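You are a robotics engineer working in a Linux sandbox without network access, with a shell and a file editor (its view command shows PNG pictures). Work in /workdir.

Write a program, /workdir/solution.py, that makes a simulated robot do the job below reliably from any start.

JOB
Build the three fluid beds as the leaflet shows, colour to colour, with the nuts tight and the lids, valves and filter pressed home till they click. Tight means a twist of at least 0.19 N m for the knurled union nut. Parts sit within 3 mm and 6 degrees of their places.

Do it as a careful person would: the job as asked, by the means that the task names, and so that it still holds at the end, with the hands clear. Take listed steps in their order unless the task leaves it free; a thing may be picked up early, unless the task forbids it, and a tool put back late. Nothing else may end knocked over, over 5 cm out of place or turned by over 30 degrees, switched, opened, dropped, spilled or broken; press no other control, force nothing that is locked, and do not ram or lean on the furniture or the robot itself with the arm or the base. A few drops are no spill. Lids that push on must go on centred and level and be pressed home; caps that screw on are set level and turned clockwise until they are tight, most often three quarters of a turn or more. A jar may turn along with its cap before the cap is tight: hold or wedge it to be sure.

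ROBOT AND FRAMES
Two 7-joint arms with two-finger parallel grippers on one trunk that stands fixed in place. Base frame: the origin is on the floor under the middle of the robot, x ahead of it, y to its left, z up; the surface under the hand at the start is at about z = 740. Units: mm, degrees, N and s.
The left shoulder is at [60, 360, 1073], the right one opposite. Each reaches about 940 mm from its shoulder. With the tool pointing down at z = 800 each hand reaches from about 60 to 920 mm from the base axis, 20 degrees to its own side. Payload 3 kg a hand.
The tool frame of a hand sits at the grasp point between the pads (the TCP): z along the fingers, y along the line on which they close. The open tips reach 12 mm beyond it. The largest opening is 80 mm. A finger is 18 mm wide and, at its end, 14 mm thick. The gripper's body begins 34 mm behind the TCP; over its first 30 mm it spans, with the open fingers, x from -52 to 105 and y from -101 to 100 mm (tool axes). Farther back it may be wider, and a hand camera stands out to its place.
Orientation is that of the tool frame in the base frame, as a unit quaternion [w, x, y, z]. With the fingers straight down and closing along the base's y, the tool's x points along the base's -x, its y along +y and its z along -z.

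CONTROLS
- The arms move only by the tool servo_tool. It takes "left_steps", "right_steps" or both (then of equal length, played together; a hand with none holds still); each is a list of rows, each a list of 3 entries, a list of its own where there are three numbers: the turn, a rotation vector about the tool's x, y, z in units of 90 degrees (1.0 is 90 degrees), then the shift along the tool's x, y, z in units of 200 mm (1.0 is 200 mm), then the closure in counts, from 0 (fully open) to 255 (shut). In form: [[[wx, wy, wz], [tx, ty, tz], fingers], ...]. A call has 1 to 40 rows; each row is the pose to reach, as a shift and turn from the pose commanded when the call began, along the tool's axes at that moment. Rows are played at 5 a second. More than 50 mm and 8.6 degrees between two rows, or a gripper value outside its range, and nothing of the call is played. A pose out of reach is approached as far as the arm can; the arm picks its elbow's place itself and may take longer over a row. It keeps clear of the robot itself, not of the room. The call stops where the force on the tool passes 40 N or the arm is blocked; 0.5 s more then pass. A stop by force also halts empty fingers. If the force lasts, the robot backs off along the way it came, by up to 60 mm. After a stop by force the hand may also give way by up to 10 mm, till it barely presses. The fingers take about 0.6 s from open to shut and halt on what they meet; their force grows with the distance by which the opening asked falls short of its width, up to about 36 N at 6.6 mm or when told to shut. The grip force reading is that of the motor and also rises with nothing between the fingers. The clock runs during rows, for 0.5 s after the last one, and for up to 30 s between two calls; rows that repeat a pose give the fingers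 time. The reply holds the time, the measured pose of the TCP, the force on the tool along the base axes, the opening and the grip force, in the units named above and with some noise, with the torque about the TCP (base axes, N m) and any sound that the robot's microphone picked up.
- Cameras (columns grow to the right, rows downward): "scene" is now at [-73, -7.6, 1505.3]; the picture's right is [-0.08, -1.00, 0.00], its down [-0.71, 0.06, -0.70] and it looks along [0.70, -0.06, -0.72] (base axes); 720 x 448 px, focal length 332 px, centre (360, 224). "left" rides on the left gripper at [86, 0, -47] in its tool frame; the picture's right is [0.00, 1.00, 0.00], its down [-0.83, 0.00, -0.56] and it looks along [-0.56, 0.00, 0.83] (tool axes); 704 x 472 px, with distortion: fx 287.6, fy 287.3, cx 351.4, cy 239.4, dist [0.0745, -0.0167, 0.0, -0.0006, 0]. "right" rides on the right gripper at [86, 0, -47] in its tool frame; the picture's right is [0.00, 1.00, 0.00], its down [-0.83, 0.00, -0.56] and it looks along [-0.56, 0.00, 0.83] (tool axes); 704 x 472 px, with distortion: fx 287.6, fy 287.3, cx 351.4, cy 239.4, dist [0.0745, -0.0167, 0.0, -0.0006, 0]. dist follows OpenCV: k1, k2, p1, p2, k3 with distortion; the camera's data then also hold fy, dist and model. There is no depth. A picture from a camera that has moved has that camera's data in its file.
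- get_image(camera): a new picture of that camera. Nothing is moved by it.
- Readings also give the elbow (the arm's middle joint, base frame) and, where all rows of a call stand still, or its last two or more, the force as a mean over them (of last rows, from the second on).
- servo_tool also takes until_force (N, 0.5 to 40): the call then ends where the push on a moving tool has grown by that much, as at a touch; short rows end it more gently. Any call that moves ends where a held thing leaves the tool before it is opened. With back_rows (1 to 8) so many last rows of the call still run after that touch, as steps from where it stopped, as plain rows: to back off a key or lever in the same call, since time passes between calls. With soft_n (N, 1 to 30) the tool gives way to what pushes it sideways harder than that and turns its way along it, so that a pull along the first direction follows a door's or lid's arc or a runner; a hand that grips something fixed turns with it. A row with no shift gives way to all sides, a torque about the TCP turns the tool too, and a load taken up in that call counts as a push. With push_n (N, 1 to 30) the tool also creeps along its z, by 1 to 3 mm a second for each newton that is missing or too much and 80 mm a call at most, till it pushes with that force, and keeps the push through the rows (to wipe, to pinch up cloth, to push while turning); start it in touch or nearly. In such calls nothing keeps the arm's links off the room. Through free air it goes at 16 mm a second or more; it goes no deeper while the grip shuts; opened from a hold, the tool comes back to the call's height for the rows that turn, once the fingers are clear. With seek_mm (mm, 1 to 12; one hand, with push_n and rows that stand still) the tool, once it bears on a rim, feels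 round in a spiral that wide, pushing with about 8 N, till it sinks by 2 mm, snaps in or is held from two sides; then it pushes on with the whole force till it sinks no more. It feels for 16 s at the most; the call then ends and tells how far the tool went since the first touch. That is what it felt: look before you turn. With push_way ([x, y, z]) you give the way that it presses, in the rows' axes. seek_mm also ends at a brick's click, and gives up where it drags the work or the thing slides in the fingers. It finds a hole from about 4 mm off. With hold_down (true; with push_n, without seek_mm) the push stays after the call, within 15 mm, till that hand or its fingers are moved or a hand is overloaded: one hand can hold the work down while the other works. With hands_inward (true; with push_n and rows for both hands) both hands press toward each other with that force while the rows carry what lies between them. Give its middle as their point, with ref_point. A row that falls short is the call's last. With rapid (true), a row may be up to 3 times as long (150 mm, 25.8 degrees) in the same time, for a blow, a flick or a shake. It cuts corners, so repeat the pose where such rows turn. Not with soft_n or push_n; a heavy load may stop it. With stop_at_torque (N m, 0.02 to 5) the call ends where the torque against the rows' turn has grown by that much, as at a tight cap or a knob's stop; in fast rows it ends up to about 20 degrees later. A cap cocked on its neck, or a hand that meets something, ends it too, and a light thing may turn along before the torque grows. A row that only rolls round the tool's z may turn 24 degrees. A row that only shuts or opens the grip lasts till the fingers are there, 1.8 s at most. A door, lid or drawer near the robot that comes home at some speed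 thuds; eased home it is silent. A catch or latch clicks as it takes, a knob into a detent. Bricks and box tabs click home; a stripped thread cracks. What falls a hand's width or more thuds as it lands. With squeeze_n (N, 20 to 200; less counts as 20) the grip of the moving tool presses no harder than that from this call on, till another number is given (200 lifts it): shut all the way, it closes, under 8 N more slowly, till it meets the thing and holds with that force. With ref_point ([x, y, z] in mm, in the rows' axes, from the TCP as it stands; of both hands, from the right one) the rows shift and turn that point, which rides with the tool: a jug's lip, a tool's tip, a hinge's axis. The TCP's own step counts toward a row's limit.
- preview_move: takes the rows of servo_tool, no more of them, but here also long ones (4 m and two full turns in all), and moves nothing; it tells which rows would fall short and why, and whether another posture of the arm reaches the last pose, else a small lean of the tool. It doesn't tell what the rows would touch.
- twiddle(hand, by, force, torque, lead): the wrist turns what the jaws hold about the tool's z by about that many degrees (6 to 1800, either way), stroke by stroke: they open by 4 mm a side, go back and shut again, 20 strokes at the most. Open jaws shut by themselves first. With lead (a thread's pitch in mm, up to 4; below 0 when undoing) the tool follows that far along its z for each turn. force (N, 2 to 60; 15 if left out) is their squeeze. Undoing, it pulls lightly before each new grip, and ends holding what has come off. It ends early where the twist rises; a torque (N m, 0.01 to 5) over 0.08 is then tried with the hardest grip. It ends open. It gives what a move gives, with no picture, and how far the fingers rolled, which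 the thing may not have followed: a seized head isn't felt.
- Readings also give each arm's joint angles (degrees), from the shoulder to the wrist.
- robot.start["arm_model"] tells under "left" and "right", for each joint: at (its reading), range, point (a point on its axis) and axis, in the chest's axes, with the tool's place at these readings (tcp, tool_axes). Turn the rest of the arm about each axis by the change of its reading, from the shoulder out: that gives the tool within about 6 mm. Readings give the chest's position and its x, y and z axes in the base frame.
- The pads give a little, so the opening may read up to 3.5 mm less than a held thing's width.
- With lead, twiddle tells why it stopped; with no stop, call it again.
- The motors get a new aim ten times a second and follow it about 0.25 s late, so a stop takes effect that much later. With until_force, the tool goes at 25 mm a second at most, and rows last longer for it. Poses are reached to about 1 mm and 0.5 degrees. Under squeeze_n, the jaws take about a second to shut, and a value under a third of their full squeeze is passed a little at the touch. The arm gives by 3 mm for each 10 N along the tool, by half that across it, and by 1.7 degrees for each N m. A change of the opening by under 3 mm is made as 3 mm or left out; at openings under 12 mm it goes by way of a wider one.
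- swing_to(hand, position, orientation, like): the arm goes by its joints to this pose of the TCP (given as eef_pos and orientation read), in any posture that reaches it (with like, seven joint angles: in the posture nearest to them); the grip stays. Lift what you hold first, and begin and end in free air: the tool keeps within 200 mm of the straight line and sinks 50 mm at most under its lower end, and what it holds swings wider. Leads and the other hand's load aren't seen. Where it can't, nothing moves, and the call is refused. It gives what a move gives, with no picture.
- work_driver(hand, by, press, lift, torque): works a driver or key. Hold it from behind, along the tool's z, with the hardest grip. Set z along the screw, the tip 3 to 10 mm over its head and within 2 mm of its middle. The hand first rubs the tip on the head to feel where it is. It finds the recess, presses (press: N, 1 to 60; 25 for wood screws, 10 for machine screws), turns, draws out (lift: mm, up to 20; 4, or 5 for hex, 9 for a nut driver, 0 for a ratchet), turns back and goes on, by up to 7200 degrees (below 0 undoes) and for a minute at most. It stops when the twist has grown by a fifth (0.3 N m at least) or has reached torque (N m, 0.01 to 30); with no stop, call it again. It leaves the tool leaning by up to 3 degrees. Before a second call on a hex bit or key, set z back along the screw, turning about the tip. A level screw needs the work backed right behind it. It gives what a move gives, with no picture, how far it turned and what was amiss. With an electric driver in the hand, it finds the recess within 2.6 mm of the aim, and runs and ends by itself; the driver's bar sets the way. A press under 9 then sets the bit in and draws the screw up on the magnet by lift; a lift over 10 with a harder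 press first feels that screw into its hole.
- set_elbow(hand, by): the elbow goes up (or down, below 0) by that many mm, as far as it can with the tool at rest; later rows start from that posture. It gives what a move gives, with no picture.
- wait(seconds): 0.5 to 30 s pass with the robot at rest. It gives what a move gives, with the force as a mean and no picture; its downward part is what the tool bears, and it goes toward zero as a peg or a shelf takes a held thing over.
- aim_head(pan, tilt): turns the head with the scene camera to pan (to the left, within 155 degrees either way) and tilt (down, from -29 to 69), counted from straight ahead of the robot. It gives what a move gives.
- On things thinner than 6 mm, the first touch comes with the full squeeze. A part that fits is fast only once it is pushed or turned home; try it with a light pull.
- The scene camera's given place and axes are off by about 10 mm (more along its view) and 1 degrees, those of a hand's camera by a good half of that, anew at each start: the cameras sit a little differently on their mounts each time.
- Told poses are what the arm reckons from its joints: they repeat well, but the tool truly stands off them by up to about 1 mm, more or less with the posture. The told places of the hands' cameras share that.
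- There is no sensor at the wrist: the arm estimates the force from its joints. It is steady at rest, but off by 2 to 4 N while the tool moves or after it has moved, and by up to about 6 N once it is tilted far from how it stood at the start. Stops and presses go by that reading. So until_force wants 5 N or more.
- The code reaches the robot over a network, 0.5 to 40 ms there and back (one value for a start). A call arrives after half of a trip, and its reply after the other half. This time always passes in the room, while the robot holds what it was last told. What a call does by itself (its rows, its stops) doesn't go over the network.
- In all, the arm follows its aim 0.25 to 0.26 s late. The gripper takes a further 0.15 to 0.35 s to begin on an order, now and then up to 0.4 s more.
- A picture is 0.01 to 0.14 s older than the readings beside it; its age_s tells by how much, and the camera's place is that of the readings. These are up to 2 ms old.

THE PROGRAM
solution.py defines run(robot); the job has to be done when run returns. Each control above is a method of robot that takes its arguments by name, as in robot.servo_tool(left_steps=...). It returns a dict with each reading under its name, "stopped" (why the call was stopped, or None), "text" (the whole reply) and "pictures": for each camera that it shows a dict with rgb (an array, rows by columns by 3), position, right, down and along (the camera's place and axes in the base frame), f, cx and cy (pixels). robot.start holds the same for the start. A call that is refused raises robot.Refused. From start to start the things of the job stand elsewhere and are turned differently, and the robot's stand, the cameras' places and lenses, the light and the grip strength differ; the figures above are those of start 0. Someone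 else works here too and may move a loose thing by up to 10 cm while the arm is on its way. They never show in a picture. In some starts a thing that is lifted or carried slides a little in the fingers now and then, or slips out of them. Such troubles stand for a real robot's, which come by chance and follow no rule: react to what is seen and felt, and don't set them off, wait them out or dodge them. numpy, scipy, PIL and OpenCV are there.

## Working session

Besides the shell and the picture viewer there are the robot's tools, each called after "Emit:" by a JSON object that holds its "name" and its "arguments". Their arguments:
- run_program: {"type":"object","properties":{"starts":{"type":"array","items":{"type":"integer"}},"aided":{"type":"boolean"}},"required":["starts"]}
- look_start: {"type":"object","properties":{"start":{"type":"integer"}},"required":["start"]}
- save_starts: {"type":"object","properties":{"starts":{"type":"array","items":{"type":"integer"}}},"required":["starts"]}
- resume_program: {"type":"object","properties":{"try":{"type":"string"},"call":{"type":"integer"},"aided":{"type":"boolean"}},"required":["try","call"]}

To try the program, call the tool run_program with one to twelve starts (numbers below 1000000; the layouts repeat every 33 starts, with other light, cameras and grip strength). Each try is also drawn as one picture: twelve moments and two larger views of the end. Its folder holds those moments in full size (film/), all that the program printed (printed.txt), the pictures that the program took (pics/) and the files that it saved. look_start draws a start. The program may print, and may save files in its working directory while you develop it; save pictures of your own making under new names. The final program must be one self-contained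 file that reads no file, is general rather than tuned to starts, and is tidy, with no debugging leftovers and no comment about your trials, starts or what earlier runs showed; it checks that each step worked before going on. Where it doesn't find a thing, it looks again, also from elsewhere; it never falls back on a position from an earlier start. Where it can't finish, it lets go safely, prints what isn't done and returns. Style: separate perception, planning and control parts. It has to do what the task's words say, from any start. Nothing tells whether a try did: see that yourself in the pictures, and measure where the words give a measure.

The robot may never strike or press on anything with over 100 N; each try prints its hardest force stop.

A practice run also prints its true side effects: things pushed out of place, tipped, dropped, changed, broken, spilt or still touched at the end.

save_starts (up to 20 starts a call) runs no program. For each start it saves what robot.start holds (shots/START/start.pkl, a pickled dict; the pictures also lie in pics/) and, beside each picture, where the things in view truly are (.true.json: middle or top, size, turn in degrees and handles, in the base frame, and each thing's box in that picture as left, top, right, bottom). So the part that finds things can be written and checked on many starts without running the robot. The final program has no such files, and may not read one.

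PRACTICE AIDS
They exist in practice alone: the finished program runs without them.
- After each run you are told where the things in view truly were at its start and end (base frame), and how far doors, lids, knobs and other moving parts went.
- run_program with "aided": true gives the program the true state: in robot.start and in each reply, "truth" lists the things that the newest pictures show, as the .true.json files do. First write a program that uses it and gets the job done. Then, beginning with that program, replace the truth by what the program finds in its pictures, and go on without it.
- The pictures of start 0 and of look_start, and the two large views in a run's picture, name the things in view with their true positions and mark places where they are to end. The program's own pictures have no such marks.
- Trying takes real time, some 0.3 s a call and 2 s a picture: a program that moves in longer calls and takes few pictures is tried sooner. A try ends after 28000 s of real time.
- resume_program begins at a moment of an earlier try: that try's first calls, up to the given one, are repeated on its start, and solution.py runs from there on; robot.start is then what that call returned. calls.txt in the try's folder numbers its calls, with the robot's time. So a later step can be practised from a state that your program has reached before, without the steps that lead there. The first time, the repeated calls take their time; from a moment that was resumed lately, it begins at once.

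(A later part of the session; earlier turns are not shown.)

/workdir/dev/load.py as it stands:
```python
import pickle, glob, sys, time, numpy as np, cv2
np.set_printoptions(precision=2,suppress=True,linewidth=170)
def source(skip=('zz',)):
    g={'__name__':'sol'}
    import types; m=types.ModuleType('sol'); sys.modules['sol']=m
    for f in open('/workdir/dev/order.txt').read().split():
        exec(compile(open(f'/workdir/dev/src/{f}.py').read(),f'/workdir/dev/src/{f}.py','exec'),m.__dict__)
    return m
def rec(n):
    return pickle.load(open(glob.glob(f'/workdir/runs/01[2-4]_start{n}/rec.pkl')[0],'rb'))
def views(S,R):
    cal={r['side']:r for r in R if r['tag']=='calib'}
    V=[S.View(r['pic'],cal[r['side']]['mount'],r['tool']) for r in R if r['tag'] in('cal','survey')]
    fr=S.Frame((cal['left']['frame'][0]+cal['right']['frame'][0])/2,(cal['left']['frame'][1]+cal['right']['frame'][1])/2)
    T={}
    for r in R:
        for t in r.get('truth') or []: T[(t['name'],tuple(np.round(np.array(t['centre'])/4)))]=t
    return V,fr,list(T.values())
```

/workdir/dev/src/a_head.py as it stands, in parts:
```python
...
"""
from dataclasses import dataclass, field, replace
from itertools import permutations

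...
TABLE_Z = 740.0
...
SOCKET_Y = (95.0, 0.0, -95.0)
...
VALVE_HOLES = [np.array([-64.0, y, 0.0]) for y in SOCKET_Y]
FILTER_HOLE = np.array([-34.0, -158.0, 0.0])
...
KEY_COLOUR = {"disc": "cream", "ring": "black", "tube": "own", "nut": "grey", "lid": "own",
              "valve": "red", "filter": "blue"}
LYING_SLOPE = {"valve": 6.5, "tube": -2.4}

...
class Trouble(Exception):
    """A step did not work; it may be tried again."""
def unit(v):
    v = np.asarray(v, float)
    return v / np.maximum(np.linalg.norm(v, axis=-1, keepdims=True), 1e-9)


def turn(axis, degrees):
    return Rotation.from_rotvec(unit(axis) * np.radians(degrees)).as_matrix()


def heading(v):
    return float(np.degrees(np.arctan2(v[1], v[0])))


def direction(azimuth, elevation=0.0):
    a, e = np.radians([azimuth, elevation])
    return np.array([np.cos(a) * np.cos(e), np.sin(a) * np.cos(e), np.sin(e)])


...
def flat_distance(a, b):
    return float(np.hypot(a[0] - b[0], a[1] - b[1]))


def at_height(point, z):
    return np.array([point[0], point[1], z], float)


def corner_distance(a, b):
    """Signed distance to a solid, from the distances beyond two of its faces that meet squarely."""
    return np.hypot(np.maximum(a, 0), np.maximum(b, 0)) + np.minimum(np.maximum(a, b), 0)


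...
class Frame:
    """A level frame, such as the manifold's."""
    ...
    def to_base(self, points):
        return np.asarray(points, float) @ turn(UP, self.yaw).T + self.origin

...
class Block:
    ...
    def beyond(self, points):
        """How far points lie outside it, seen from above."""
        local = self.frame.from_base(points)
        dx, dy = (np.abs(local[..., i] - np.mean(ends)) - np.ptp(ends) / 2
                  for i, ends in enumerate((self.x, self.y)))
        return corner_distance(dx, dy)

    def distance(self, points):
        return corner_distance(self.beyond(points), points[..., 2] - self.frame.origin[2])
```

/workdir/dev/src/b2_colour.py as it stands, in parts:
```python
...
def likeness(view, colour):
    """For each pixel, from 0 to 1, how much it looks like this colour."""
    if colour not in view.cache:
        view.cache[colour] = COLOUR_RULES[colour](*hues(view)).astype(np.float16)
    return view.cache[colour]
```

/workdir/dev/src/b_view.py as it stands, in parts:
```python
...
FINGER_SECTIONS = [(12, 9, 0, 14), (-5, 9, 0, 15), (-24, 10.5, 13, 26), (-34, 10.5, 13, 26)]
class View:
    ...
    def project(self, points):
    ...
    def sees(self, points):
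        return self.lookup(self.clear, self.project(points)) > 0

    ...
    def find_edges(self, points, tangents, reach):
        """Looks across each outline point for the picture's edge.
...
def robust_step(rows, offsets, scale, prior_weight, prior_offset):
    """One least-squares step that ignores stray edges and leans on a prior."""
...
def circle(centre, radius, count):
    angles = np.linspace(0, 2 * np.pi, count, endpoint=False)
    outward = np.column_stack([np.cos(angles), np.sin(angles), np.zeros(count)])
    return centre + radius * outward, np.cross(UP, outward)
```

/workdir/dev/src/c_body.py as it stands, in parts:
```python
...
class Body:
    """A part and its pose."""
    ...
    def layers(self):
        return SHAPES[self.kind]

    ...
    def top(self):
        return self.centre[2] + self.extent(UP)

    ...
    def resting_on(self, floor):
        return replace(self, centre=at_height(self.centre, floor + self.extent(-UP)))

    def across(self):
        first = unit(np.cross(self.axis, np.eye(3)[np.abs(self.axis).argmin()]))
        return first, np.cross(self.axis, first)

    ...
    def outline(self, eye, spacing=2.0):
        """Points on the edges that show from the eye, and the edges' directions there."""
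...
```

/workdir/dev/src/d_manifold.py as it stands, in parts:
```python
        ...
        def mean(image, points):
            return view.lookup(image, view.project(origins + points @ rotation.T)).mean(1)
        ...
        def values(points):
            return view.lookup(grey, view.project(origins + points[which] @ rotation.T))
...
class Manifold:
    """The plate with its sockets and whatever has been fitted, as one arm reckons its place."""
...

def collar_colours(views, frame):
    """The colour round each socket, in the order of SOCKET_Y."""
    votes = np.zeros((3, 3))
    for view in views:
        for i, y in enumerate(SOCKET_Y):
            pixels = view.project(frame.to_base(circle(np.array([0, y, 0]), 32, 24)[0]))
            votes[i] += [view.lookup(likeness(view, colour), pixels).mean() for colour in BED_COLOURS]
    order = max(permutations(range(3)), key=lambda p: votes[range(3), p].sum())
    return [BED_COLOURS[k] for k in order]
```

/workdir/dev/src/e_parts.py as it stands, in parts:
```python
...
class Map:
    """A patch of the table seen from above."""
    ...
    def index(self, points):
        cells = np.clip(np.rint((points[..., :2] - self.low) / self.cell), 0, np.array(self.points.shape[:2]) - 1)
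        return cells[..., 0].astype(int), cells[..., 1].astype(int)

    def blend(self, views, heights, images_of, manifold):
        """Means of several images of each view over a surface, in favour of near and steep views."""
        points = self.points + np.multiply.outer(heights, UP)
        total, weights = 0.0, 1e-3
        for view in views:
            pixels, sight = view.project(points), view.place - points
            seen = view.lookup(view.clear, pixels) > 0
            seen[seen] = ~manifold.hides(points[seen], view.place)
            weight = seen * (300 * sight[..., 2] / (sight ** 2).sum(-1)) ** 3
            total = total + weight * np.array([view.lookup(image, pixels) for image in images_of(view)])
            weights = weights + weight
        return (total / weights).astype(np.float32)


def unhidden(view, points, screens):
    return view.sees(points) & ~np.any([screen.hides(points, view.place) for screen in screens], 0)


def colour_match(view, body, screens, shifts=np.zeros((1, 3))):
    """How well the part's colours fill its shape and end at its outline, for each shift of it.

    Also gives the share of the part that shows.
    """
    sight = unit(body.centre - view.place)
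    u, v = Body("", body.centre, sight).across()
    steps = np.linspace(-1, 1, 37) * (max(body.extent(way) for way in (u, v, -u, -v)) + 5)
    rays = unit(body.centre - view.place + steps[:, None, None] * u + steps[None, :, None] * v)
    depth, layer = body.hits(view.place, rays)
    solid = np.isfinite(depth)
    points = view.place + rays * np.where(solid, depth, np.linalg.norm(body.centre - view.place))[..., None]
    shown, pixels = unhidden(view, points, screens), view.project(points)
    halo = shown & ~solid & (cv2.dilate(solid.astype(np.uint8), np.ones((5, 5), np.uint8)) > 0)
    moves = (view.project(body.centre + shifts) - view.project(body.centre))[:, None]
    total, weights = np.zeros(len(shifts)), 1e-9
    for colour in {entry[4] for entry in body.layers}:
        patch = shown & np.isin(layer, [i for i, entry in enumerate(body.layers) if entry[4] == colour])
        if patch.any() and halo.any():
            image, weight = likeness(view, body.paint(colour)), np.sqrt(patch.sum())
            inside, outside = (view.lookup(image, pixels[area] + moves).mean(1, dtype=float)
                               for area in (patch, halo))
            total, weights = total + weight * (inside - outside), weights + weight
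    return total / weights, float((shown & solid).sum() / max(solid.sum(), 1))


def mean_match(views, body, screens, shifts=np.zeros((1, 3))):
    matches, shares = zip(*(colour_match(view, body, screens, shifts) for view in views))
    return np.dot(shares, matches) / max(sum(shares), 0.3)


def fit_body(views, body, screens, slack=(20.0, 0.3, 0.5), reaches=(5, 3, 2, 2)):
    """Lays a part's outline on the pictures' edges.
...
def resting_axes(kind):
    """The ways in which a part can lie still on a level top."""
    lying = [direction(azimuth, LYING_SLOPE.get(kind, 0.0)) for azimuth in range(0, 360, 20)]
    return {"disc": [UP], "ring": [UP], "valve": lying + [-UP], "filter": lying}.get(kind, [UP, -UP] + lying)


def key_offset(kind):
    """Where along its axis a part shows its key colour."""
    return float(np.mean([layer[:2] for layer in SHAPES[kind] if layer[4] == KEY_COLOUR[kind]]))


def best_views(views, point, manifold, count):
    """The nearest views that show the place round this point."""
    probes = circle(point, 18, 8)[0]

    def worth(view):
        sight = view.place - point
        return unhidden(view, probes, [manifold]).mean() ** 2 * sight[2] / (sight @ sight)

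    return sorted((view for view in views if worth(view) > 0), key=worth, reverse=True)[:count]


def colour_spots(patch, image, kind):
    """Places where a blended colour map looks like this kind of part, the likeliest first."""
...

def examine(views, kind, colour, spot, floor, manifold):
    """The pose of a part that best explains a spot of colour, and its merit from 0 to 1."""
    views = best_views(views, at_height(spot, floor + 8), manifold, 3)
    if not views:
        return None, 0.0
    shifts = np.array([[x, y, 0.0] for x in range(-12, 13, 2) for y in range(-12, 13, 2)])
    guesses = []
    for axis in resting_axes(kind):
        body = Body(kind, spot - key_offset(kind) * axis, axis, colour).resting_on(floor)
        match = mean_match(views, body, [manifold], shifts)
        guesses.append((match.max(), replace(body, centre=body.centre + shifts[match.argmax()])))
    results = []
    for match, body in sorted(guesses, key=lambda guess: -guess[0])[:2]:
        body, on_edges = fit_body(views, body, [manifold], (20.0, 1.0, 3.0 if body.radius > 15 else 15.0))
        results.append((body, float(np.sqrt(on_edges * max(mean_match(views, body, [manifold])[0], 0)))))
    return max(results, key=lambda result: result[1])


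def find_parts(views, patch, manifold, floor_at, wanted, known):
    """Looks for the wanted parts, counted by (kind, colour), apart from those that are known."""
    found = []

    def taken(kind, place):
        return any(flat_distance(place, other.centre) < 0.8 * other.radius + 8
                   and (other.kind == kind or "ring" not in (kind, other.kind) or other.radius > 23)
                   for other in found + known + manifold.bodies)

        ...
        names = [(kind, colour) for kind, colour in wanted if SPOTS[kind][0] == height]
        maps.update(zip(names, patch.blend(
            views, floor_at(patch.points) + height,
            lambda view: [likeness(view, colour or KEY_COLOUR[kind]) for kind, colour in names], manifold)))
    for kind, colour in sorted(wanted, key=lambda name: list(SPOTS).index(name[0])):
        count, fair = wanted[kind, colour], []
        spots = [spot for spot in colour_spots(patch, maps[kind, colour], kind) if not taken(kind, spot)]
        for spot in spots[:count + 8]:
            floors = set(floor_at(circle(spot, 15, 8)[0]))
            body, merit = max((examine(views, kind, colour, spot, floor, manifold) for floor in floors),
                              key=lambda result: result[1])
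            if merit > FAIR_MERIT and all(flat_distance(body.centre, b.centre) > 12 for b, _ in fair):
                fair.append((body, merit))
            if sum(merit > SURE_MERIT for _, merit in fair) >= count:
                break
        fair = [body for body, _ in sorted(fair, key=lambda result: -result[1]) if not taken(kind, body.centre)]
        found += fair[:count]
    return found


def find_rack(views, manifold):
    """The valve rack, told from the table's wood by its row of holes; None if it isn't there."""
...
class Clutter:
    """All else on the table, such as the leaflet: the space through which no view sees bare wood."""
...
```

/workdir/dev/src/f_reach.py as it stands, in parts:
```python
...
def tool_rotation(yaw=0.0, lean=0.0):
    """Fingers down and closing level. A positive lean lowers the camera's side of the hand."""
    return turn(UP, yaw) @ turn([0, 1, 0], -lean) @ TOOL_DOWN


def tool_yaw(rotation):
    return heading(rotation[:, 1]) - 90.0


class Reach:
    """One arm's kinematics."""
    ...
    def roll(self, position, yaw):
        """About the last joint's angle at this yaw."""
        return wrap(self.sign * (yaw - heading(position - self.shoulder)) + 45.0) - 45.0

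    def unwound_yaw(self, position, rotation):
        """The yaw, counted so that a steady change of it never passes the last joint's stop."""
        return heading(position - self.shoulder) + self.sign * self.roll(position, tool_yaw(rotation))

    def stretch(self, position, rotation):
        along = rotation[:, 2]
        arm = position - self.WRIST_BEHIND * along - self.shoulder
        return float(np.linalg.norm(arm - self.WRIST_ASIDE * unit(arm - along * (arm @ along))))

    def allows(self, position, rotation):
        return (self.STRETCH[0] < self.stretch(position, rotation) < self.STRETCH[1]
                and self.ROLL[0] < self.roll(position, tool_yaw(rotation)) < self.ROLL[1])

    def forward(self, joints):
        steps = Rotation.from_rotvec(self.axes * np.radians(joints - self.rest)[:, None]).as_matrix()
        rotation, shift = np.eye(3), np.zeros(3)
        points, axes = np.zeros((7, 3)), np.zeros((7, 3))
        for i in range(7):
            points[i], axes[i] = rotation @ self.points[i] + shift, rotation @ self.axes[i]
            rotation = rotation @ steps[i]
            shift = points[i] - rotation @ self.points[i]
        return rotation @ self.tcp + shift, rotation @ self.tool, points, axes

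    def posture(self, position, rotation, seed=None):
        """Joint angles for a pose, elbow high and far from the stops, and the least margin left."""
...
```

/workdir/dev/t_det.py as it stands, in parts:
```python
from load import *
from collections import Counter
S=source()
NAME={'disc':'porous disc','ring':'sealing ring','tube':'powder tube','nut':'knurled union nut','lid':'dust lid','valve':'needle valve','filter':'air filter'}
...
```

```bash
cd /workdir/dev && cat >> load.py <<'EOF'
def crop(S,v,bodies,at=None,half=45,out=300,screens=()):
    at=bodies[0].centre if at is None else at
    c=v.project(at); r=half*288/np.linalg.norm(at-v.place)*1.1; k=out/2/r
    A=np.array([[k,0,out/2-k*c[0]],[0,k,out/2-k*c[1]]]); im=cv2.warpAffine(v.rgb,A,(out,out),flags=cv2.INTER_CUBIC)
    for b in bodies:
        P=b.outline(v.place,3)[0]; P=P[S.unhidden(v,P,list(screens))] if screens else P
        for p in v.project(P)@A[:,:2].T+A[:,2]: cv2.circle(im,(int(round(p[0])),int(round(p[1]))),0,(0,255,255),-1)
    return im[::-1,::-1]
def sheet(ims,cols):
    ims=list(ims)+[ims[0]*0]*(-len(ims)%cols)
    cv2.imwrite('/tmp/m.png',np.vstack([np.hstack(ims[i:i+cols]) for i in range(0,len(ims),cols)])[...,::-1])
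EOF
cat > /tmp/t.py <<'EOF'
import sys; sys.path.insert(0,'/workdir/dev')
from load import *
S=source()
V,fr,T=views(S,rec(5)); M=S.Manifold(fr)
p=np.array([684.,-211,0]); b,m=S.examine(V,'tube','green',p,M.table,M); print(b.centre,m)
bv=S.best_views(V,S.at_height(p,748),M,6)
for v in bv: print(S.colour_match(v,b,[M]), S.fit_body([v],b,[M])[1])
patch=S.Map(p-100,p+100,3); im,=patch.blend(V,np.where(M.plate.beyond(patch.points)<0,801,773),lambda v:[S.likeness(v,'green')],M); print(im.max(),S.colour_spots(patch,im,'tube'))
sheet([crop(S,v,[b]) for v in bv],6)
EOF
rm -f /tmp/m.png; python /tmp/t.py
```

```text
[ 683.04 -210.74  770.92] 0.686359123137109
(array([0.42]), 0.76) 0.7983193277310925
(array([0.5]), 0.9938775510204082) 0.7910447761194029
(array([0.84]), 1.0) 0.782608695652174
(array([0.77]), 0.954) 0.7723577235772358
(array([0.86]), 0.7043650793650794) 0.7714285714285715
(array([0.65]), 0.4165029469548134) 0.7777777777777778
0.7121511 [array([ 668., -194.,    0.])]
```

View /tmp/m.png

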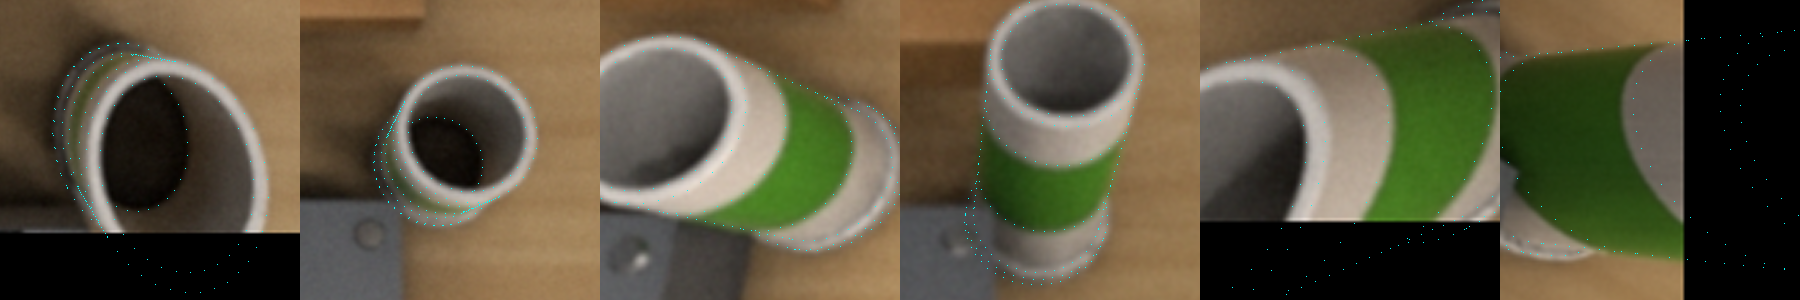

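```bash
cd /workdir/dev && python - <<'EOF'
s=open('src/e_parts.py').read()
s=s.replace('''    total, weights = np.zeros(len(shifts)), 1e-9
''','''    total, key, weights = np.zeros(len(shifts)), np.zeros(len(shifts)), 1e-9
''')
s=s.replace('''weights + weight
    return total / weights, float(''','''weights + weight
            if colour == KEY_COLOUR[body.kind]:
                key = inside - outside
    return np.minimum(total / weights, 3 * key), float(''')
s=s.replace('''def best_views(views, point, manifold, count):
    """The nearest views that show the place round this point."""''','''def best_views(views, point, manifold, slanting):
    """The three nearest views that show the place round this point, steeply or at a slant."""''')
s=s.replace('''        return unhidden(view, probes, [manifold]).mean() ** 2 * sight[2] / (sight @ sight)

    return sorted((view for view in views if worth(view) > 0), key=worth, reverse=True)[:count]''','''        angle = min(sight[2], 2 * np.hypot(*sight[:2])) if slanting else sight[2]
        return unhidden(view, probes, [manifold]).mean() ** 2 * angle / (sight @ sight)

    return sorted((view for view in views if worth(view) > 0), key=worth, reverse=True)[:3]''')
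a=s.index('def examine'); b=s.index('def find_parts')
s=s[:a]+'''def refine(views, body, manifold):
    """Fits a part that rests near the given pose; gives it and its merit from 0 to 1."""
    body, on_edges = fit_body(views, body, [manifold], (20.0, 1.0, 3.0 if body.radius > 15 else 15.0))
    return body, float(np.sqrt(on_edges * max(mean_match(views, body, [manifold])[0], 0)))


def examine(views, kind, colour, spot, floor_at, manifold):
    """The pose of a part that best explains a spot of colour, and its merit."""
    views = best_views(views, at_height(spot, floor_at(spot) + 8), manifold, slanting=kind == "tube")
    if not views:
        return None, 0.0
    steps = np.linspace(-1, 1, 15) * (28 if kind == "tube" else 14)
    shifts = grid_points(steps, steps, [0])
    guesses = []
    for floor in set(floor_at(spot + shifts)):
        for axis in resting_axes(kind):
            body = Body(kind, spot - key_offset(kind) * axis, axis, colour).resting_on(floor)
            if body.radius < 15 and axis[2] > 0.9:
                body.centre -= STUB_LENGTH * UP
            match = mean_match(views, body, [manifold], shifts) * (floor_at(body.centre + shifts) == floor)
            guesses.append((match.max(), replace(body, centre=body.centre + shifts[match.argmax()])))
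    guesses = sorted(guesses, key=lambda guess: -guess[0])[:2]
    return max((refine(views, body, manifold) for _, body in guesses), key=lambda result: result[1])


'''+s[b:]
s=s.replace('''            floors = set(floor_at(circle(spot, 15, 8)[0]))
            body, merit = max((examine(views, kind, colour, spot, floor, manifold) for floor in floors),
                              key=lambda result: result[1])
''','''            body, merit = examine(views, kind, colour, spot, floor_at, manifold)
''')
s=s.replace('''    """The ways in which a part can lie still on a level top."""''','''    """The ways in which a part can rest; valves and the filter are upright only in the rack."""''')
s=s.replace('''    return {"disc": [UP], "ring": [UP], "valve": lying + [-UP], "filter": lying}.get(kind, [UP, -UP] + lying)''','''    return [UP] if kind in ("disc", "ring") else [UP, -UP] + lying''')
s+='''

class Bench:
    """What is known of the table. Each arm has its own frame for the manifold, since each errs in its own way."""

    EXTENT = np.array([[-380.0, -660.0, 0.0], [400.0, 580.0, 0.0]])

    def __init__(self, frames, seats, views):
        self.frames, self.seats = frames, seats
        self.fitted, self.loose = [], []
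        manifold = self.manifold()
        self.low, self.high = manifold.frame.origin + self.EXTENT
        self.rack = find_rack(views, manifold)
        self.search(views)
        self.clutter = Clutter(views, self.low, self.high, manifold.table, self.blocks() + self.loose)

    def manifold(self, side=None, fitted=None):
        frames = [self.frames[side]] if side else list(self.frames.values())
        frame = Frame(np.mean([f.origin for f in frames], 0), float(np.mean([f.yaw for f in frames])))
        return Manifold(frame, self.fitted if fitted is None else fitted)

    def blocks(self, side=None):
        return [self.manifold(side).plate] + ([self.rack] if self.rack else [])

    def fixtures(self, side, fitted=None):
        return self.blocks(side) + self.manifold(side, fitted).bodies + [self.clutter]

    def floor_at(self, points, side=None):
        floor = np.full(np.shape(points)[:-1], self.manifold(side).table)
        for block in self.blocks(side):
            floor = np.where(block.beyond(points) < 0, block.frame.origin[2], floor)
        return floor

    def missing(self):
        return (Counter((seat.kind, seat.colour) for seat in self.seats)
                - Counter((body.kind, body.colour) for body in self.fitted + self.loose))

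    def search(self, views, side=None):
        """Forgets the parts that are no longer in their places, and looks for all that are missing."""
        manifold = self.manifold(side)
        self.loose = [part for part in self.loose if not self.is_gone(part, views[-1], manifold)]
        if self.missing():
            self.loose += find_parts(views, Map(self.low, self.high, 3.0), manifold,
                                     lambda points: self.floor_at(points, side), self.missing(), self.loose)

    def is_gone(self, part, view, manifold):
        if np.linalg.norm(part.centre - view.place) > 380 or not view.sees(part.centre):
            return False
        screens = [manifold] + [other for other in self.loose if other is not part]
        match, share = colour_match(view, part, screens, grid_points([-2, 0, 2], [-2, 0, 2], [0]))
        return share > 0.6 and match.max() < 0.12

    def measure(self, part, views, side):
        """Brings a part's pose up to date from close views; raises Trouble if it isn't there."""
        self.search(views[-1:], side)
        if part in self.loose:
            better, merit = refine(views, part, self.manifold(side))
            if merit > 0.4:
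                part.centre, part.axis = better.centre, UP.copy() if better.tilt < 5 else better.axis
                return
            self.loose.remove(part)
        raise Trouble(f"the {part} is no longer where it was")
'''
open('src/e_parts.py','w').write(s)
s=open('src/a_head.py').read()
s=s.replace('from dataclasses','from collections import Counter\nfrom dataclasses').replace('from itertools import permutations','from functools import lru_cache\nfrom itertools import permutations, product')
s=s.replace('LYING_SLOPE =','STUB_LENGTH = 9.3\nLYING_SLOPE =')
s=s.replace('''def corner_distance''','''def grid_points(xs, ys, zs):
    return np.array(list(product(xs, ys, zs)), float)


def corner_distance''')
s=s.replace('''
UP = np''','''
# The leaflet's steps in their order. For each part, the height of its middle over the plate when it
# is home, and when it first meets the mouth that takes it.
HEIGHTS = {"disc": (8.0, 28.4), "ring": (17.0, 27.4), "tube": (52.0, 54.4), "nut": (23.7, 92.5),
           "lid": (79.5, 90.5), "valve": (9.0, 17.7), "filter": (18.0, 27.7)}
NUT_PITCH, NUT_TRAVEL = 3.0, 9.0

UP = np''',1)
open('src/a_head.py','w').write(s)
s=open('src/c_body.py').read()
s=s.replace('''    def across(self)''','''    def carried(self, position, rotation):
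        """From the frame of a tool at this pose to the base frame."""
        return replace(self, centre=rotation @ self.centre + position, axis=rotation @ self.axis)

    def held_by(self, position, rotation):
        return self.carried(-rotation.T @ position, rotation.T)

    def girth(self, start, end):
        return 2 * max(layer[3] for layer in self.layers if layer[1] > start and layer[0] < end)

    def rim_points(self):
        u, v = self.across()
        outward = circle(np.zeros(3), 1.0, 12)[0][:, :2] @ np.array([u, v])
        return np.vstack([self.centre + along * self.axis + layer[3] * outward
                          for layer in self.layers for along in layer[:2]])

    def across(self)''')
s+='''

def plan_seats(colours):
    """Every part in its finished place, in the manifold's frame and the leaflet's order."""
    seats = []
    for kind, (home, _) in HEIGHTS.items():
        places = {"valve": VALVE_HOLES, "filter": [FILTER_HOLE]}.get(kind, [(0, y) for y in SOCKET_Y])
        seats += [Body(kind, at_height(place, home), colour=colour if KEY_COLOUR[kind] == "own" else "")
                  for place, colour in zip(places, colours)]
    return seats
'''
open('src/c_body.py','w').write(s)
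s=open('src/d_manifold.py').read()
s=s.replace('''def collar_colours''','''def refit_frame(view, frame, fitted, screens, near):
    """The manifold's frame as one close view shows it round a point; this cancels the arm's own error there."""
    start = frame
    for reach in (4, 3, 2, 2):
        points, tangents = Manifold(frame, fitted).outline(view.place)
        use = unhidden(view, points, screens) & (np.linalg.norm(points - near, axis=1) < 135)
        if use.sum() < 30:
            return start
        offset, gain, good = view.find_edges(points[use], tangents[use], reach)
        step = robust_step(gain[good], offset[good], 0.3 * reach, np.full(3, 3.0), start.origin - frame.origin)
        frame = Frame(frame.origin + step, frame.yaw)
    return frame


def collar_colours''')
open('src/d_manifold.py','w').write(s)
s=open('src/f_reach.py').read()
s=s.replace('''    def forward(''','''    def between(self, start, end, pace, spin):
        """Poses from `start` on to `end`, at most `pace` mm and `spin` degrees apart."""
        (p0, r0), (p1, r1) = start, end
        yaw0, yaw1 = self.unwound_yaw(p0, r0), self.unwound_yaw(p1, r1)
        lean0 = turn(UP, -yaw0) @ r0
        change = Rotation.from_matrix(turn(UP, -yaw1) @ r1 @ lean0.T).as_rotvec()
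        angle = np.hypot(yaw1 - yaw0, np.degrees(np.linalg.norm(change)))
        count = max(1, int(np.ceil(max(np.linalg.norm(p1 - p0) / pace, angle / spin))))
        return [(p0 + (p1 - p0) * s,
                 turn(UP, yaw0 + (yaw1 - yaw0) * s) @ Rotation.from_rotvec(change * s).as_matrix() @ lean0)
                for s in np.arange(1, count + 1) / count]

    def forward(''')
open('src/f_reach.py','w').write(s)
EOF
cat > src/g_plan.py <<'EOF'
# ======================================================================================
# Planning: clearance, grasps, free spots and routes
# ======================================================================================

CAMERA_PLACE, CAMERA_SIGHT = np.array([86.0, 0.0, -47.0]), direction(180, 67)
HAND_BODY = np.vstack(
    [grid_points([-18, 0, 18], np.linspace(-102, 102, 21), [-34, -58, -83, -108]),
     grid_points([-52, -42, -32], [-16, 0, 16], [-45, -62, -80]),
     grid_points([-25, 0, 25], [-90, -68], [-115, -155])]
    + [grid_points([x], [-13, 0, 13], [z]) for x, z in
       [(35, -85), (55, -75), (73, -61), (85, -55), (97, -49), (103, -58), (109, -68), (90, -82)]]
    + [circle(np.array([0, 0, z]), radius, 12)[0] for z, radius in [(-110, 45), (-150, 50), (-200, 65), (-250, 65)]])

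# The fingertips' height over the foot of a standing part, and where along a lying part they may take it.
TIP_HEIGHT = {"disc": 5.5, "ring": 4.5, "tube": 40.0, "nut": 12.0, "lid": 8.0, "valve": 25.0, "filter": 30.0}
STATIONS = {"valve": (12, 16, 8, -3, -7), "filter": (4, -4, 12, -12, 17, -20)}

# Leans of the hand: to stand a valve or the filter up, to get at an awkward part, to tip one over.
RAISING_LEAN, AWKWARD_LEANS, TIPPING_LEANS = -47.0, (0, 10, -15, 20, 30, -30), (-50, -45, 40, 45)

# A fitted tube keeps the palm off its nut, so the pads' corners take the nut from the side, just short of its axis.
PAD_CORNER, NUT_SHORTFALL, NUT_GRIP_HEIGHT = np.array([-9.0, 0.0, 12.0]), 7.0, 28.0


@lru_cache(maxsize=200)
def hand_points(opening):
    depths, *outline = np.array(FINGER_SECTIONS, float)[::-1].T
    fingers = []
    for z, side in product((12, 7, 2, -5, -14, -24), (1, -1)):
        half, inner, outer = (np.interp(z, depths, values) for values in outline)
        fingers.append(grid_points(np.linspace(-half, half, 5), side * (opening / 2 + np.linspace(inner, outer, 4)), [z]))
    return np.vstack(fingers + [HAND_BODY])


def hand_at(position, rotation, opening):
    return hand_points(round(opening)) @ rotation.T + position


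def clearance(points, solids, enough=20.0):
    for solid in solids:
        if not isinstance(solid, Body) or ((points - solid.centre) ** 2).sum(1).min() < (40 + enough) ** 2:
            enough = min(enough, float(solid.distance(points).min()))
    return enough


def view_pose(target, distance, yaw, lean):
    rotation = tool_rotation(yaw, lean)
    return target - rotation @ (CAMERA_PLACE + distance * CAMERA_SIGHT), rotation


def lean_for(held, elevation):
    """The lean of the hand that brings a held part's axis nearest to this elevation, and what is left."""
    leans = np.radians(np.arange(-50, 50.1, 0.25))
    heights = -held.axis[0] * np.sin(leans) - held.axis[2] * np.cos(leans)
    misses = np.abs(np.degrees(np.arcsin(np.clip(heights, -1, 1))) - elevation)
    best = np.argmin(misses + 10 * np.abs(leans))
    return float(np.degrees(leans[best])), float(misses[best])


def holding_pose(held, centre, yaw, elevation=90.0):
    """The tool's pose that puts a held part's middle at `centre`."""
    rotation = tool_rotation(yaw, lean_for(held, elevation)[0])
    return centre - rotation @ held.centre, rotation


def resting_elevation(part):
    """How a part is to be put down. An overturned one is righted by way of its side."""
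    if part.kind in STATIONS:
        return LYING_SLOPE.get(part.kind, 0.0)
    return 90.0 if part.tilt < 135 else 0.0


def grip_lines(part):
    """Ways to take a part: yaw, place of the fingertips, width between the pads, room needed, drawback."""
    for yaw in np.arange(0, 360, 15) + (heading(part.axis) if part.tilt > 5 else 0):
        skew = abs(direction(yaw + 90) @ part.axis)
        if abs(part.axis[2]) > 0.8:
            along = (TIP_HEIGHT[part.kind] if part.axis[2] > 0 else 3) - part.layers[-1][1]
            tips = part.centre + along * part.axis * np.sign(part.axis[2])
            width = part.girth(along, 99) if part.axis[2] > 0 else 2 * part.radius
            if skew < 0.1:
                yield yaw, tips, width, width, 0.0
        elif skew < 0.52:
            for rank, station in enumerate(STATIONS.get(part.kind, (0, 15) if part.kind == "tube" else (0,))):
                width = part.girth(station - 8, station + 8)
                for depth, drawback in ((min(width / 2 - 1.8, 11), 0), (3.5, 2)):
                    yield (yaw, part.centre + station * part.axis - depth * UP, width, width + 20 * skew,
                           drawback + 0.6 * rank + 10 * skew)
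        elif skew > 0.95 and part.kind in STATIONS:
            length = part.layers[-1][1] - part.layers[0][0]
            for shift in (0, 2, -2, 4, -4, 6, -6):
                yield (yaw, at_height(part.centre + shift * direction(yaw), part.foot + 2), length, length + 2,
                       2.5 + 0.3 * abs(shift) + 60 * (1 - skew))


@dataclass
class Grasp:
    side: str
    position: np.ndarray
    rotation: np.ndarray
    width: float
    opening: float
    held: Body
    cost: float


@dataclass
class Strokes:
    """How a hand turns a nut: from the first yaw to the last, again and again."""
    side: str
    axis_point: np.ndarray
    lean: float
    first: float
    last: float

    def pose(self, yaw):
        rotation = tool_rotation(yaw, self.lean)
        return self.axis_point - NUT_SHORTFALL * direction(yaw) - rotation @ PAD_CORNER, rotation

    def arc(self, start, end):
        return [self.pose(yaw) for yaw in np.linspace(start, end, int(np.ceil(abs(end - start) / 6)) + 1)[1:]]


class Planner:
    def __init__(self, bench, reaches):
        self.bench, self.reaches = bench, reaches

    def solids(self, side, but=None):
        return self.bench.fixtures(side) + [part for part in self.bench.loose if part is not but]

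    def comfortable(self, side, position, rotation, margin=8.0):
        reach = self.reaches[side]
        return (reach.allows(position, rotation) and reach.sign * position[1] > -260
                and (rotation[2, 2] < -0.9 or reach.posture(position, rotation)[1] > margin))

    def grasps(self, part, side, leans, solids, room=1.3, drawbacks=99.0):
        """The grasps by one arm that keep clear of these solids, the best first."""
        reach, table, found = self.reaches[side], self.bench.manifold(side).table, []
        if clearance(part.rim_points() + 8 * UP, [s for s in solids if s in self.bench.loose]) < -1:
            return []
        for (yaw, tips, width, span, drawback), lean in product(list(grip_lines(part)), leans):
            rotation, edge = tool_rotation(yaw, lean), 9 * np.clip(lean / 40, -1, 1)
            position = tips - rotation @ [edge, 0, 12]
            position[2] += max(table + 1.5 - (position + rotation @ [9 * np.sign(lean), 0, 12])[2], 0)
            if drawback > drawbacks or not reach.allows(position, rotation):
                continue
            held = part.held_by(position, rotation)
            if abs(held.axis[1]) < 0.7:
                held = replace(held, centre=held.centre * [1, 0, 1], axis=unit(held.axis * [1, 0, 1]))
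            for gap in (6, 3):
                points = hand_at(position, rotation, span + 2 * gap)
                free = clearance(points, solids, 6.0)
                if free > room and points[:, 2].min() > table + 1 and clearance(points, [part]) > 1:
                    cost = (drawback + 0.05 * abs(lean) + 0.01 * abs(reach.roll(position, yaw) + 20)
                            - 0.7 * free - 0.3 * gap - 0.004 * reach.sign * position[1])
                    found.append(Grasp(side, position, rotation, width, span + 2 * gap, held, cost))
        return sorted(found, key=lambda grasp: grasp.cost)

    def fitting_yaw(self, held, seat, side):
        """The yaw at which a hand can bring a held part into its seat, or None."""
        frame = self.bench.frames[side]
        centre = frame.to_base(at_height(seat.centre, RELEASE_HEIGHT.get(seat.kind, seat.centre[2]) + 1))
        solids = [s for s in self.solids(side) if not (isinstance(s, Body) and flat_distance(s.centre, centre) < 5)]
        for room, yaw in product((8, 3), (0, -20, 20, -45, 45, -70, -90)):
            yaw = frame.yaw + self.reaches[side].sign * yaw
            position, rotation = holding_pose(held, centre, yaw)
            if (clearance(hand_at(position, rotation, 2 * held.radius + 12), solids) > room
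                    and self.comfortable(side, position, rotation)):
                return yaw
        return None

    def fitting_grasp(self, part, seat, sides, solids=None):
        """A grasp from which the part can go straight into its seat, or None."""
        lean = 0.0 if part.tilt < 20 else RAISING_LEAN
        if lean and part.kind not in STATIONS:
            return None
        grasps = [grasp for side in sides for grasp in
                  self.grasps(part, side, [lean], solids or self.solids(side, part), drawbacks=0.5)]
        for grasp in sorted(grasps, key=lambda grasp: grasp.cost):
            if (lean_for(grasp.held, 90)[1] < 1 and self.comfortable(grasp.side, grasp.position, grasp.rotation, 14)
                    and self.fitting_yaw(grasp.held, seat, grasp.side) is not None):
                return grasp
        return None

    def moving_grasp(self, part, sides, solids=None, room=1.3):
        """Any grasp from which the part can be put down as it should lie, or None."""
        elevation = resting_elevation(part)
        leans = TIPPING_LEANS if abs(90 - part.tilt - elevation) > 50 else AWKWARD_LEANS
        grasps = [grasp for side in sides
                  for grasp in self.grasps(part, side, leans, solids or self.solids(side, part), room)]
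        for grasp in sorted(grasps, key=lambda grasp: grasp.cost):
            if lean_for(grasp.held, elevation)[1] < 12 and self.comfortable(grasp.side, grasp.position, grasp.rotation):
                return grasp
        return None

    def free_spots(self, near):
        """Places on the table with room all round, away from the work, the nearest first."""
        bench = self.bench
        spots = Map(bench.low, bench.high, 20.0).points.reshape(-1, 3) + (TABLE_Z + 5) * UP
        room = np.min([solid.distance(spots) for solid in self.solids(None)], 0)
        edge = bench.clutter.to_edge[bench.clutter.patch.index(spots)]
        cost = np.linalg.norm(spots - near, axis=1) - 3 * np.minimum(room, 80)
        good = (room > 45) & (edge > 90) & (bench.manifold().plate.beyond(spots) > 100)
        return spots[good][np.argsort(cost[good])]

    def put_down_pose(self, held, elevation, side, near):
        """Where a hand can put a part down so that it is easy to take up again for fitting."""
        table, solids = self.bench.manifold(side).table, self.solids(side)
        seats = [seat for seat in self.bench.open_seats() if (seat.kind, seat.colour) == (held.kind, held.colour)]
        kinds = list(HEIGHTS)
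        lasting = self.bench.fixtures(side, self.bench.seats) + [
            part for part in self.bench.loose if kinds.index(part.kind) >= kinds.index(held.kind)]
        offset = heading(holding_pose(held, near, 0, elevation)[1] @ held.axis) if elevation < 45 else 0
        for spot, course in product(self.free_spots(near), (0, -30, 30, -60, 60)):
            yaw = course * self.reaches[side].sign - offset
            part = held.carried(*holding_pose(held, spot, yaw, elevation)).resting_on(table)
            position, rotation = holding_pose(held, part.centre, yaw, elevation)
            points = hand_at(position, rotation, 70)
            position[2] += max(table + 1 - points[:, 2].min(), 0)
            if not self.reaches[side].allows(position, rotation, 25) or clearance(points, solids) < 8:
                continue
            upright = elevation > 45 or held.kind in STATIONS
            if self.comfortable(side, position, rotation) and (
                    self.fitting_grasp(part, seats[0], self.reaches, lasting) if upright
                    else self.moving_grasp(part, self.reaches, solids)):
                return position, rotation
        raise Trouble(f"there is no free place for the {held}")

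    def blocker(self, part):
        """The loose part that is most in the way of taking this one, or None."""
        grasp = self.moving_grasp(part, self.reaches, self.bench.fixtures(None))
        if grasp is None:
            return None
        points = np.vstack([hand_at(grasp.position, grasp.rotation, grasp.opening), part.rim_points() + 8 * UP])
        return self.nearest_loose(points, but=part)

    def nearest_loose(self, points, but=None):
        others = [part for part in self.bench.loose if part is not but and clearance(points, [part]) < 5]
        return min(others, key=lambda part: clearance(points, [part]), default=None)

    def hemmed_in(self):
        """A loose part that no hand could take once the beds stand, or None."""
        beds = [seat for seat in self.bench.seats if seat.kind != "filter"]
        return next((part for part in self.bench.loose
                     if not self.moving_grasp(part, self.reaches, self.bench.fixtures(None, beds), room=4)), None)

    def nut_strokes(self, nut, loose):
        """The longest strokes with which a hand can turn this nut among these loose parts."""
        options = []
        for side, lean in product(self.reaches, (50, 38)):
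            frame = self.bench.frames[side]
            plan = Strokes(side, frame.to_base(at_height(nut.centre, NUT_GRIP_HEIGHT)), lean, frame.yaw, frame.yaw)
            solids = self.bench.fixtures(side, [body for body in self.bench.fitted if body is not nut]) + loose

            def possible(yaw):
                return clearance(hand_at(*plan.pose(yaw), 68), solids) > 4 and self.comfortable(side, *plan.pose(yaw))

            if possible(frame.yaw):
                for step in (8, 4, 2, 1, 0.5):
                    while plan.first - frame.yaw < 40 and possible(plan.first + step):
                        plan.first += step
                    while frame.yaw - plan.last < 40 and possible(plan.last - step):
                        plan.last -= step
            options.append(plan)
        return max(options, key=lambda plan: plan.first - plan.last
                   + 0.01 * self.reaches[plan.side].sign * plan.axis_point[1])

    def overlook(self, side, target, distance, yaw):
        """A pose from which the hand's camera looks down on a point."""
        solids = self.solids(side)
        for lean, extra, spin in product((-20, -5, 10, 25, 35), (0, 50, 110), (0, 45, -45, 90, -90, 180)):
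            position, rotation = view_pose(target, distance + extra, yaw + spin, lean)
            if self.comfortable(side, position, rotation) and clearance(hand_at(position, rotation, 80), solids) > 15:
                return position, rotation
        raise Trouble("a place on the table can't be looked at")

    def route(self, side, start, goal, opening, held):
        """Waypoints that go up, across as low as is safe, and down."""
        reach, solids = self.reaches[side], self.solids(side)
        cloud = np.vstack([hand_points(round(opening))] + ([held.rim_points()] if held else []))
        (p0, r0), (p1, r1) = start, goal

        def safe(position, rotation):
            points = cloud @ rotation.T + position
            room = min(12.0, 1 + 0.2 * min(flat_distance(position, p0), flat_distance(position, p1)))
            return (reach.allows(position, rotation, -12) and points[:, 2].min() > TABLE_Z + 12
                    and clearance(points, solids) > room and clearance(points - 10 * UP, solids) > 0)

        for back, lift in product((0, 60, 140, 240), (0, 20, 40, 60, 85, 115, 160, 220)):
            height = max(p0[2], p1[2]) + lift
            stops = [(at_height(p0, height), r0), (at_height(p1, height), r1)]
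            if back:
                front = max(p0[0], p1[0]) - back
                stops[1:1] = [(np.minimum(position, [front, np.inf, np.inf]), rotation) for position, rotation in stops]
            if all(safe(*pose) for a, b in zip(stops, stops[1:]) for pose in reach.between(a, b, 15, 8)):
                return stops + [goal]
        raise Trouble(f"there is no free way for the {side} hand")
EOF
python - <<'EOF'
s=open('src/f_reach.py').read()
s=s.replace('''    def allows(self, position, rotation):
        return (self.STRETCH[0] < self.stretch(position, rotation) < self.STRETCH[1]
                and self.ROLL[0] < self.roll(position, tool_yaw(rotation)) < self.ROLL[1])''','''    def allows(self, position, rotation, spare=0.0):
        return (self.STRETCH[0] + spare < self.stretch(position, rotation) < self.STRETCH[1] - spare
                and self.ROLL[0] + spare / 2 < self.roll(position, tool_yaw(rotation)) < self.ROLL[1] - spare / 2)''')
open('src/f_reach.py','w').write(s)
s=open('src/a_head.py').read()
s=s.replace('NUT_PITCH, NUT_TRAVEL = 3.0, 9.0\n','''NUT_PITCH, NUT_TRAVEL = 3.0, 9.0
# The fingers can't follow these parts all the way: they are let go in the mouth, at this height.
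RELEASE_HEIGHT = {"disc": 23.8, "ring": 23.8, "nut": 34.5}
''')
open('src/a_head.py','w').write(s)
s=open('src/e_parts.py').read()
s=s.replace('''    def missing(self)''','''    def open_seats(self):
        return [seat for seat in self.seats if not any(
            body.kind == seat.kind and flat_distance(body.centre, seat.centre) < 1 for body in self.fitted)]

    def missing(self)''')
open('src/e_parts.py','w').write(s)
EOF
echo "a_head c_body b_view b2_colour d_manifold e_parts f_reach g_plan h_arm" > order.txt
cat > t_bench.py <<'EOF'
from load import *
S=source()
for n in map(int,sys.argv[1:]):
    R=rec(n); V,fr,T=views(S,R); t0=time.time()
    frames={r['side']:S.Frame(*r['frame']) for r in R if r['tag']=='calib'}
    B=S.Bench(frames,S.plan_seats(S.collar_colours(V[:6],fr)),V); print(n,len(B.loose),dict(B.missing()),round(time.time()-t0,1))
    pickle.dump(B,open(f'/tmp/bench{n}.pkl','wb'))
EOF
cat > t_plan.py <<'EOF'
from load import *
S=source()
start=pickle.load(open('../shots/0/start.pkl','rb')); RE={s:S.Reach(start,s) for s in('left','right')}
def lean(R): return round(np.degrees(np.arcsin(-R[2,0])))
def aside(P,B,part,log,depth=0):
    g=P.moving_grasp(part,RE)
    if g is None:
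        b=P.blocker(part)
        if b is None or depth>2: raise S.Trouble(f'cannot take {part} {part.centre}')
        log.append('blk'); aside(P,B,b,log,depth+1); return
    B.loose.remove(part); p,R=P.put_down_pose(g.held,S.resting_elevation(part),g.side,part.centre)
    P.route(g.side,(g.position+[0,0,25],g.rotation),(p+[0,0,25],R),g.width,g.held)
    q=g.held.carried(p,R); B.loose.append(q); log.append(f'[{part.kind} {g.side[0]} l{lean(g.rotation)} w{g.width:.0f} c{g.cost:.0f}>{q.centre[0]:.0f},{q.centre[1]:.0f}]')
for n in map(int,sys.argv[1:]):
    B=pickle.load(open(f'/tmp/bench{n}.pkl','rb')); P=S.Planner(B,RE); log=[]; t0=time.time()
    try:
      for seat in B.seats:
        if seat.kind=='tube' and not any(f.kind=='tube' for f in B.fitted):
            while (h:=P.hemmed_in()): log.append('hem'); aside(P,B,h,log)
        if seat.kind=='lid' and not any(f.kind=='lid' for f in B.fitted):
            for nut in [f for f in B.fitted if f.kind=='nut']:
                while (st:=P.nut_strokes(nut,B.loose)).first-st.last<10:
                    st=P.nut_strokes(nut,[]); b=P.nearest_loose(np.vstack([S.hand_at(*p,68) for p in st.arc(st.first,st.last)])); log.append('nb'); aside(P,B,b,log)
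                log.append(f'N{st.side[0]}{st.lean}:{st.first:.0f}..{st.last:.0f}')
        for k in range(4):
            parts=sorted([p for p in B.loose if (p.kind,p.colour)==(seat.kind,seat.colour)],key=lambda p:-p.centre[1])
            g=P.fitting_grasp(parts[0],seat,RE)
            if g: break
            aside(P,B,parts[0],log)
        B.loose.remove(parts[0]); y=P.fitting_yaw(g.held,seat,g.side)
        r=P.route(g.side,(g.position+[0,0,25],g.rotation),S.holding_pose(g.held,B.frames[g.side].to_base(S.at_height(seat.centre,S.HEIGHTS[seat.kind][1]+15)),y),g.width,g.held)
        B.fitted.append(seat); log.append(f'{seat.kind[0]}{g.side[0]}'+(f'{S.tool_yaw(g.rotation):.0f}/{y:.0f}' if seat.kind in('valve','filter') else '')+'*'*(len(r)>3))
    except S.Trouble as e: log.append(str(e))
    print(n,round(time.time()-t0),' '.join(log))
EOF
python t_bench.py 0 1 3 4 5 & python t_bench.py 6 7 8 9 10; wait; timeout 400 python t_plan.py 0 1 3 4 5 & timeout 400 python t_plan.py 6 7 8 9 10; wait
```

```text
0 19 {} 13.3
1 18 {('tube', 'purple'): 1} 12.4
3 19 {} 11.6
4 19 {} 12.4
5 19 {} 11.7
6 19 {} 11.2
7 19 {} 12.2
8 19 {} 14.0
9 19 {} 11.9
10 19 {} 12.8
6 10 dl dl dl rl rl rl tr tr tr nr nr nr Nr50:7..-37 Nr50:7..-8 Nl50:36..-8 ll ll ll vl-62/20 [valve r l0 w17 c-6>727,-225] vr-60/-0 [valve r l10 w17 c-4>747,-245] vr-60/-0 fr-233/70
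7 14 dl dl dl rl [ring l l20 w45 c-6>827,245] rl rl tr tr tr nr nr nr Nr50:7..-40 Nl50:7..-8 Nl50:36..-8 ll [lid l l20 w47 c-6>847,345] ll ll [valve l l10 w14 c-4>647,225] vl30/-0 [valve l l10 w36 c3>747,205] vl60/-0 [valve r l30 w17 c-5>727,-295] vr-60/-0 [filter r l0 w26 c-7>587,-355] fr-30/70
8 14 dl dl dl rl rl rl tr tr [tube r l-15 w40 c-7>447,-374] tr nl nr nr Nr50:8..-40 Nl50:8..-7 Nl50:36..-7 ll ll ll [valve l l0 w17 c-6>727,226] vl60/0 [valve l l0 w14 c-4>747,206] vl60/0 [valve r l0 w17 c-7>587,-294] vr-30/0 [filter r l10 w55 c-2>747,-314] fr-60/70
9 0 dl dl dl rl rl rl hem cannot take purple lid [921.94 289.15 747.2 ]
10 2 dl dl dl rl rl rr hem cannot take orange tube [ 936.09 -317.54  771.69]
0 20 dl dl dl rl rl blk [valve l l10 w17 c-3>437,65] rl hem [valve l l0 w36 c2>577,225] tr tr tr nr nr nr Nr50:7..-40 Nr50:7..-8 Nr38:48..-3 lr ll [lid l l30 w47 c-5>817,145] ll vl-60/0 vl30/0 [valve r l10 w36 c-3>737,-295] vr-60/-0 [filter r l0 w55 c-1>477,25] fl-60/0
1 1 dl dl dl rl rl rl hem cannot take orange lid [923.94 195.01 746.98]
3 19 dl dl dl rl rl rr tr tr tr nr nr nr Nr50:7..-40 Nl50:8..-7 Nl50:36..-7 ll ll ll [valve l l0 w36 c2>748,205] vl60/0 [valve r l0 w36 c-3>708,-295] vr-60/-0 [valve r l20 w17 c-6>728,-335] vr-60/-0 [filter r l0 w26 c-7>608,-415] fr-30/70
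4 12 [disc l l10 w45 c-7>826,446] dl dl dl rl rl rl [tube r l20 w40 c-5>826,-194] tr tr tr nr nr nr Nr50:8..-34 Nr50:8..-7 Nl50:36..-7 ll [lid l l20 w47 c-6>846,346] ll ll [valve l l0 w17 c-7>706,366] vl-60/20 [valve r l30 w17 c-4>686,-214] vr60/0 vr-46/0 [filter r l0 w26 c-7>746,-314] fr-60/0
5 14 dl dl dl rl [ring l l10 w45 c-6>826,246] rl rl tr tr [tube r l20 w40 c-7>846,-394] tr nr nr nr Nr38:3..-40 Nl50:7..-7 Nl50:36..-8 ll ll ll vl27/-0 [valve r l0 w17 c-6>426,-74] vr-30/0 [valve r l10 w36 c-4>726,-294] vr-60/-20 [filter r l0 w55 c1>726,-294] fr-60/70
```

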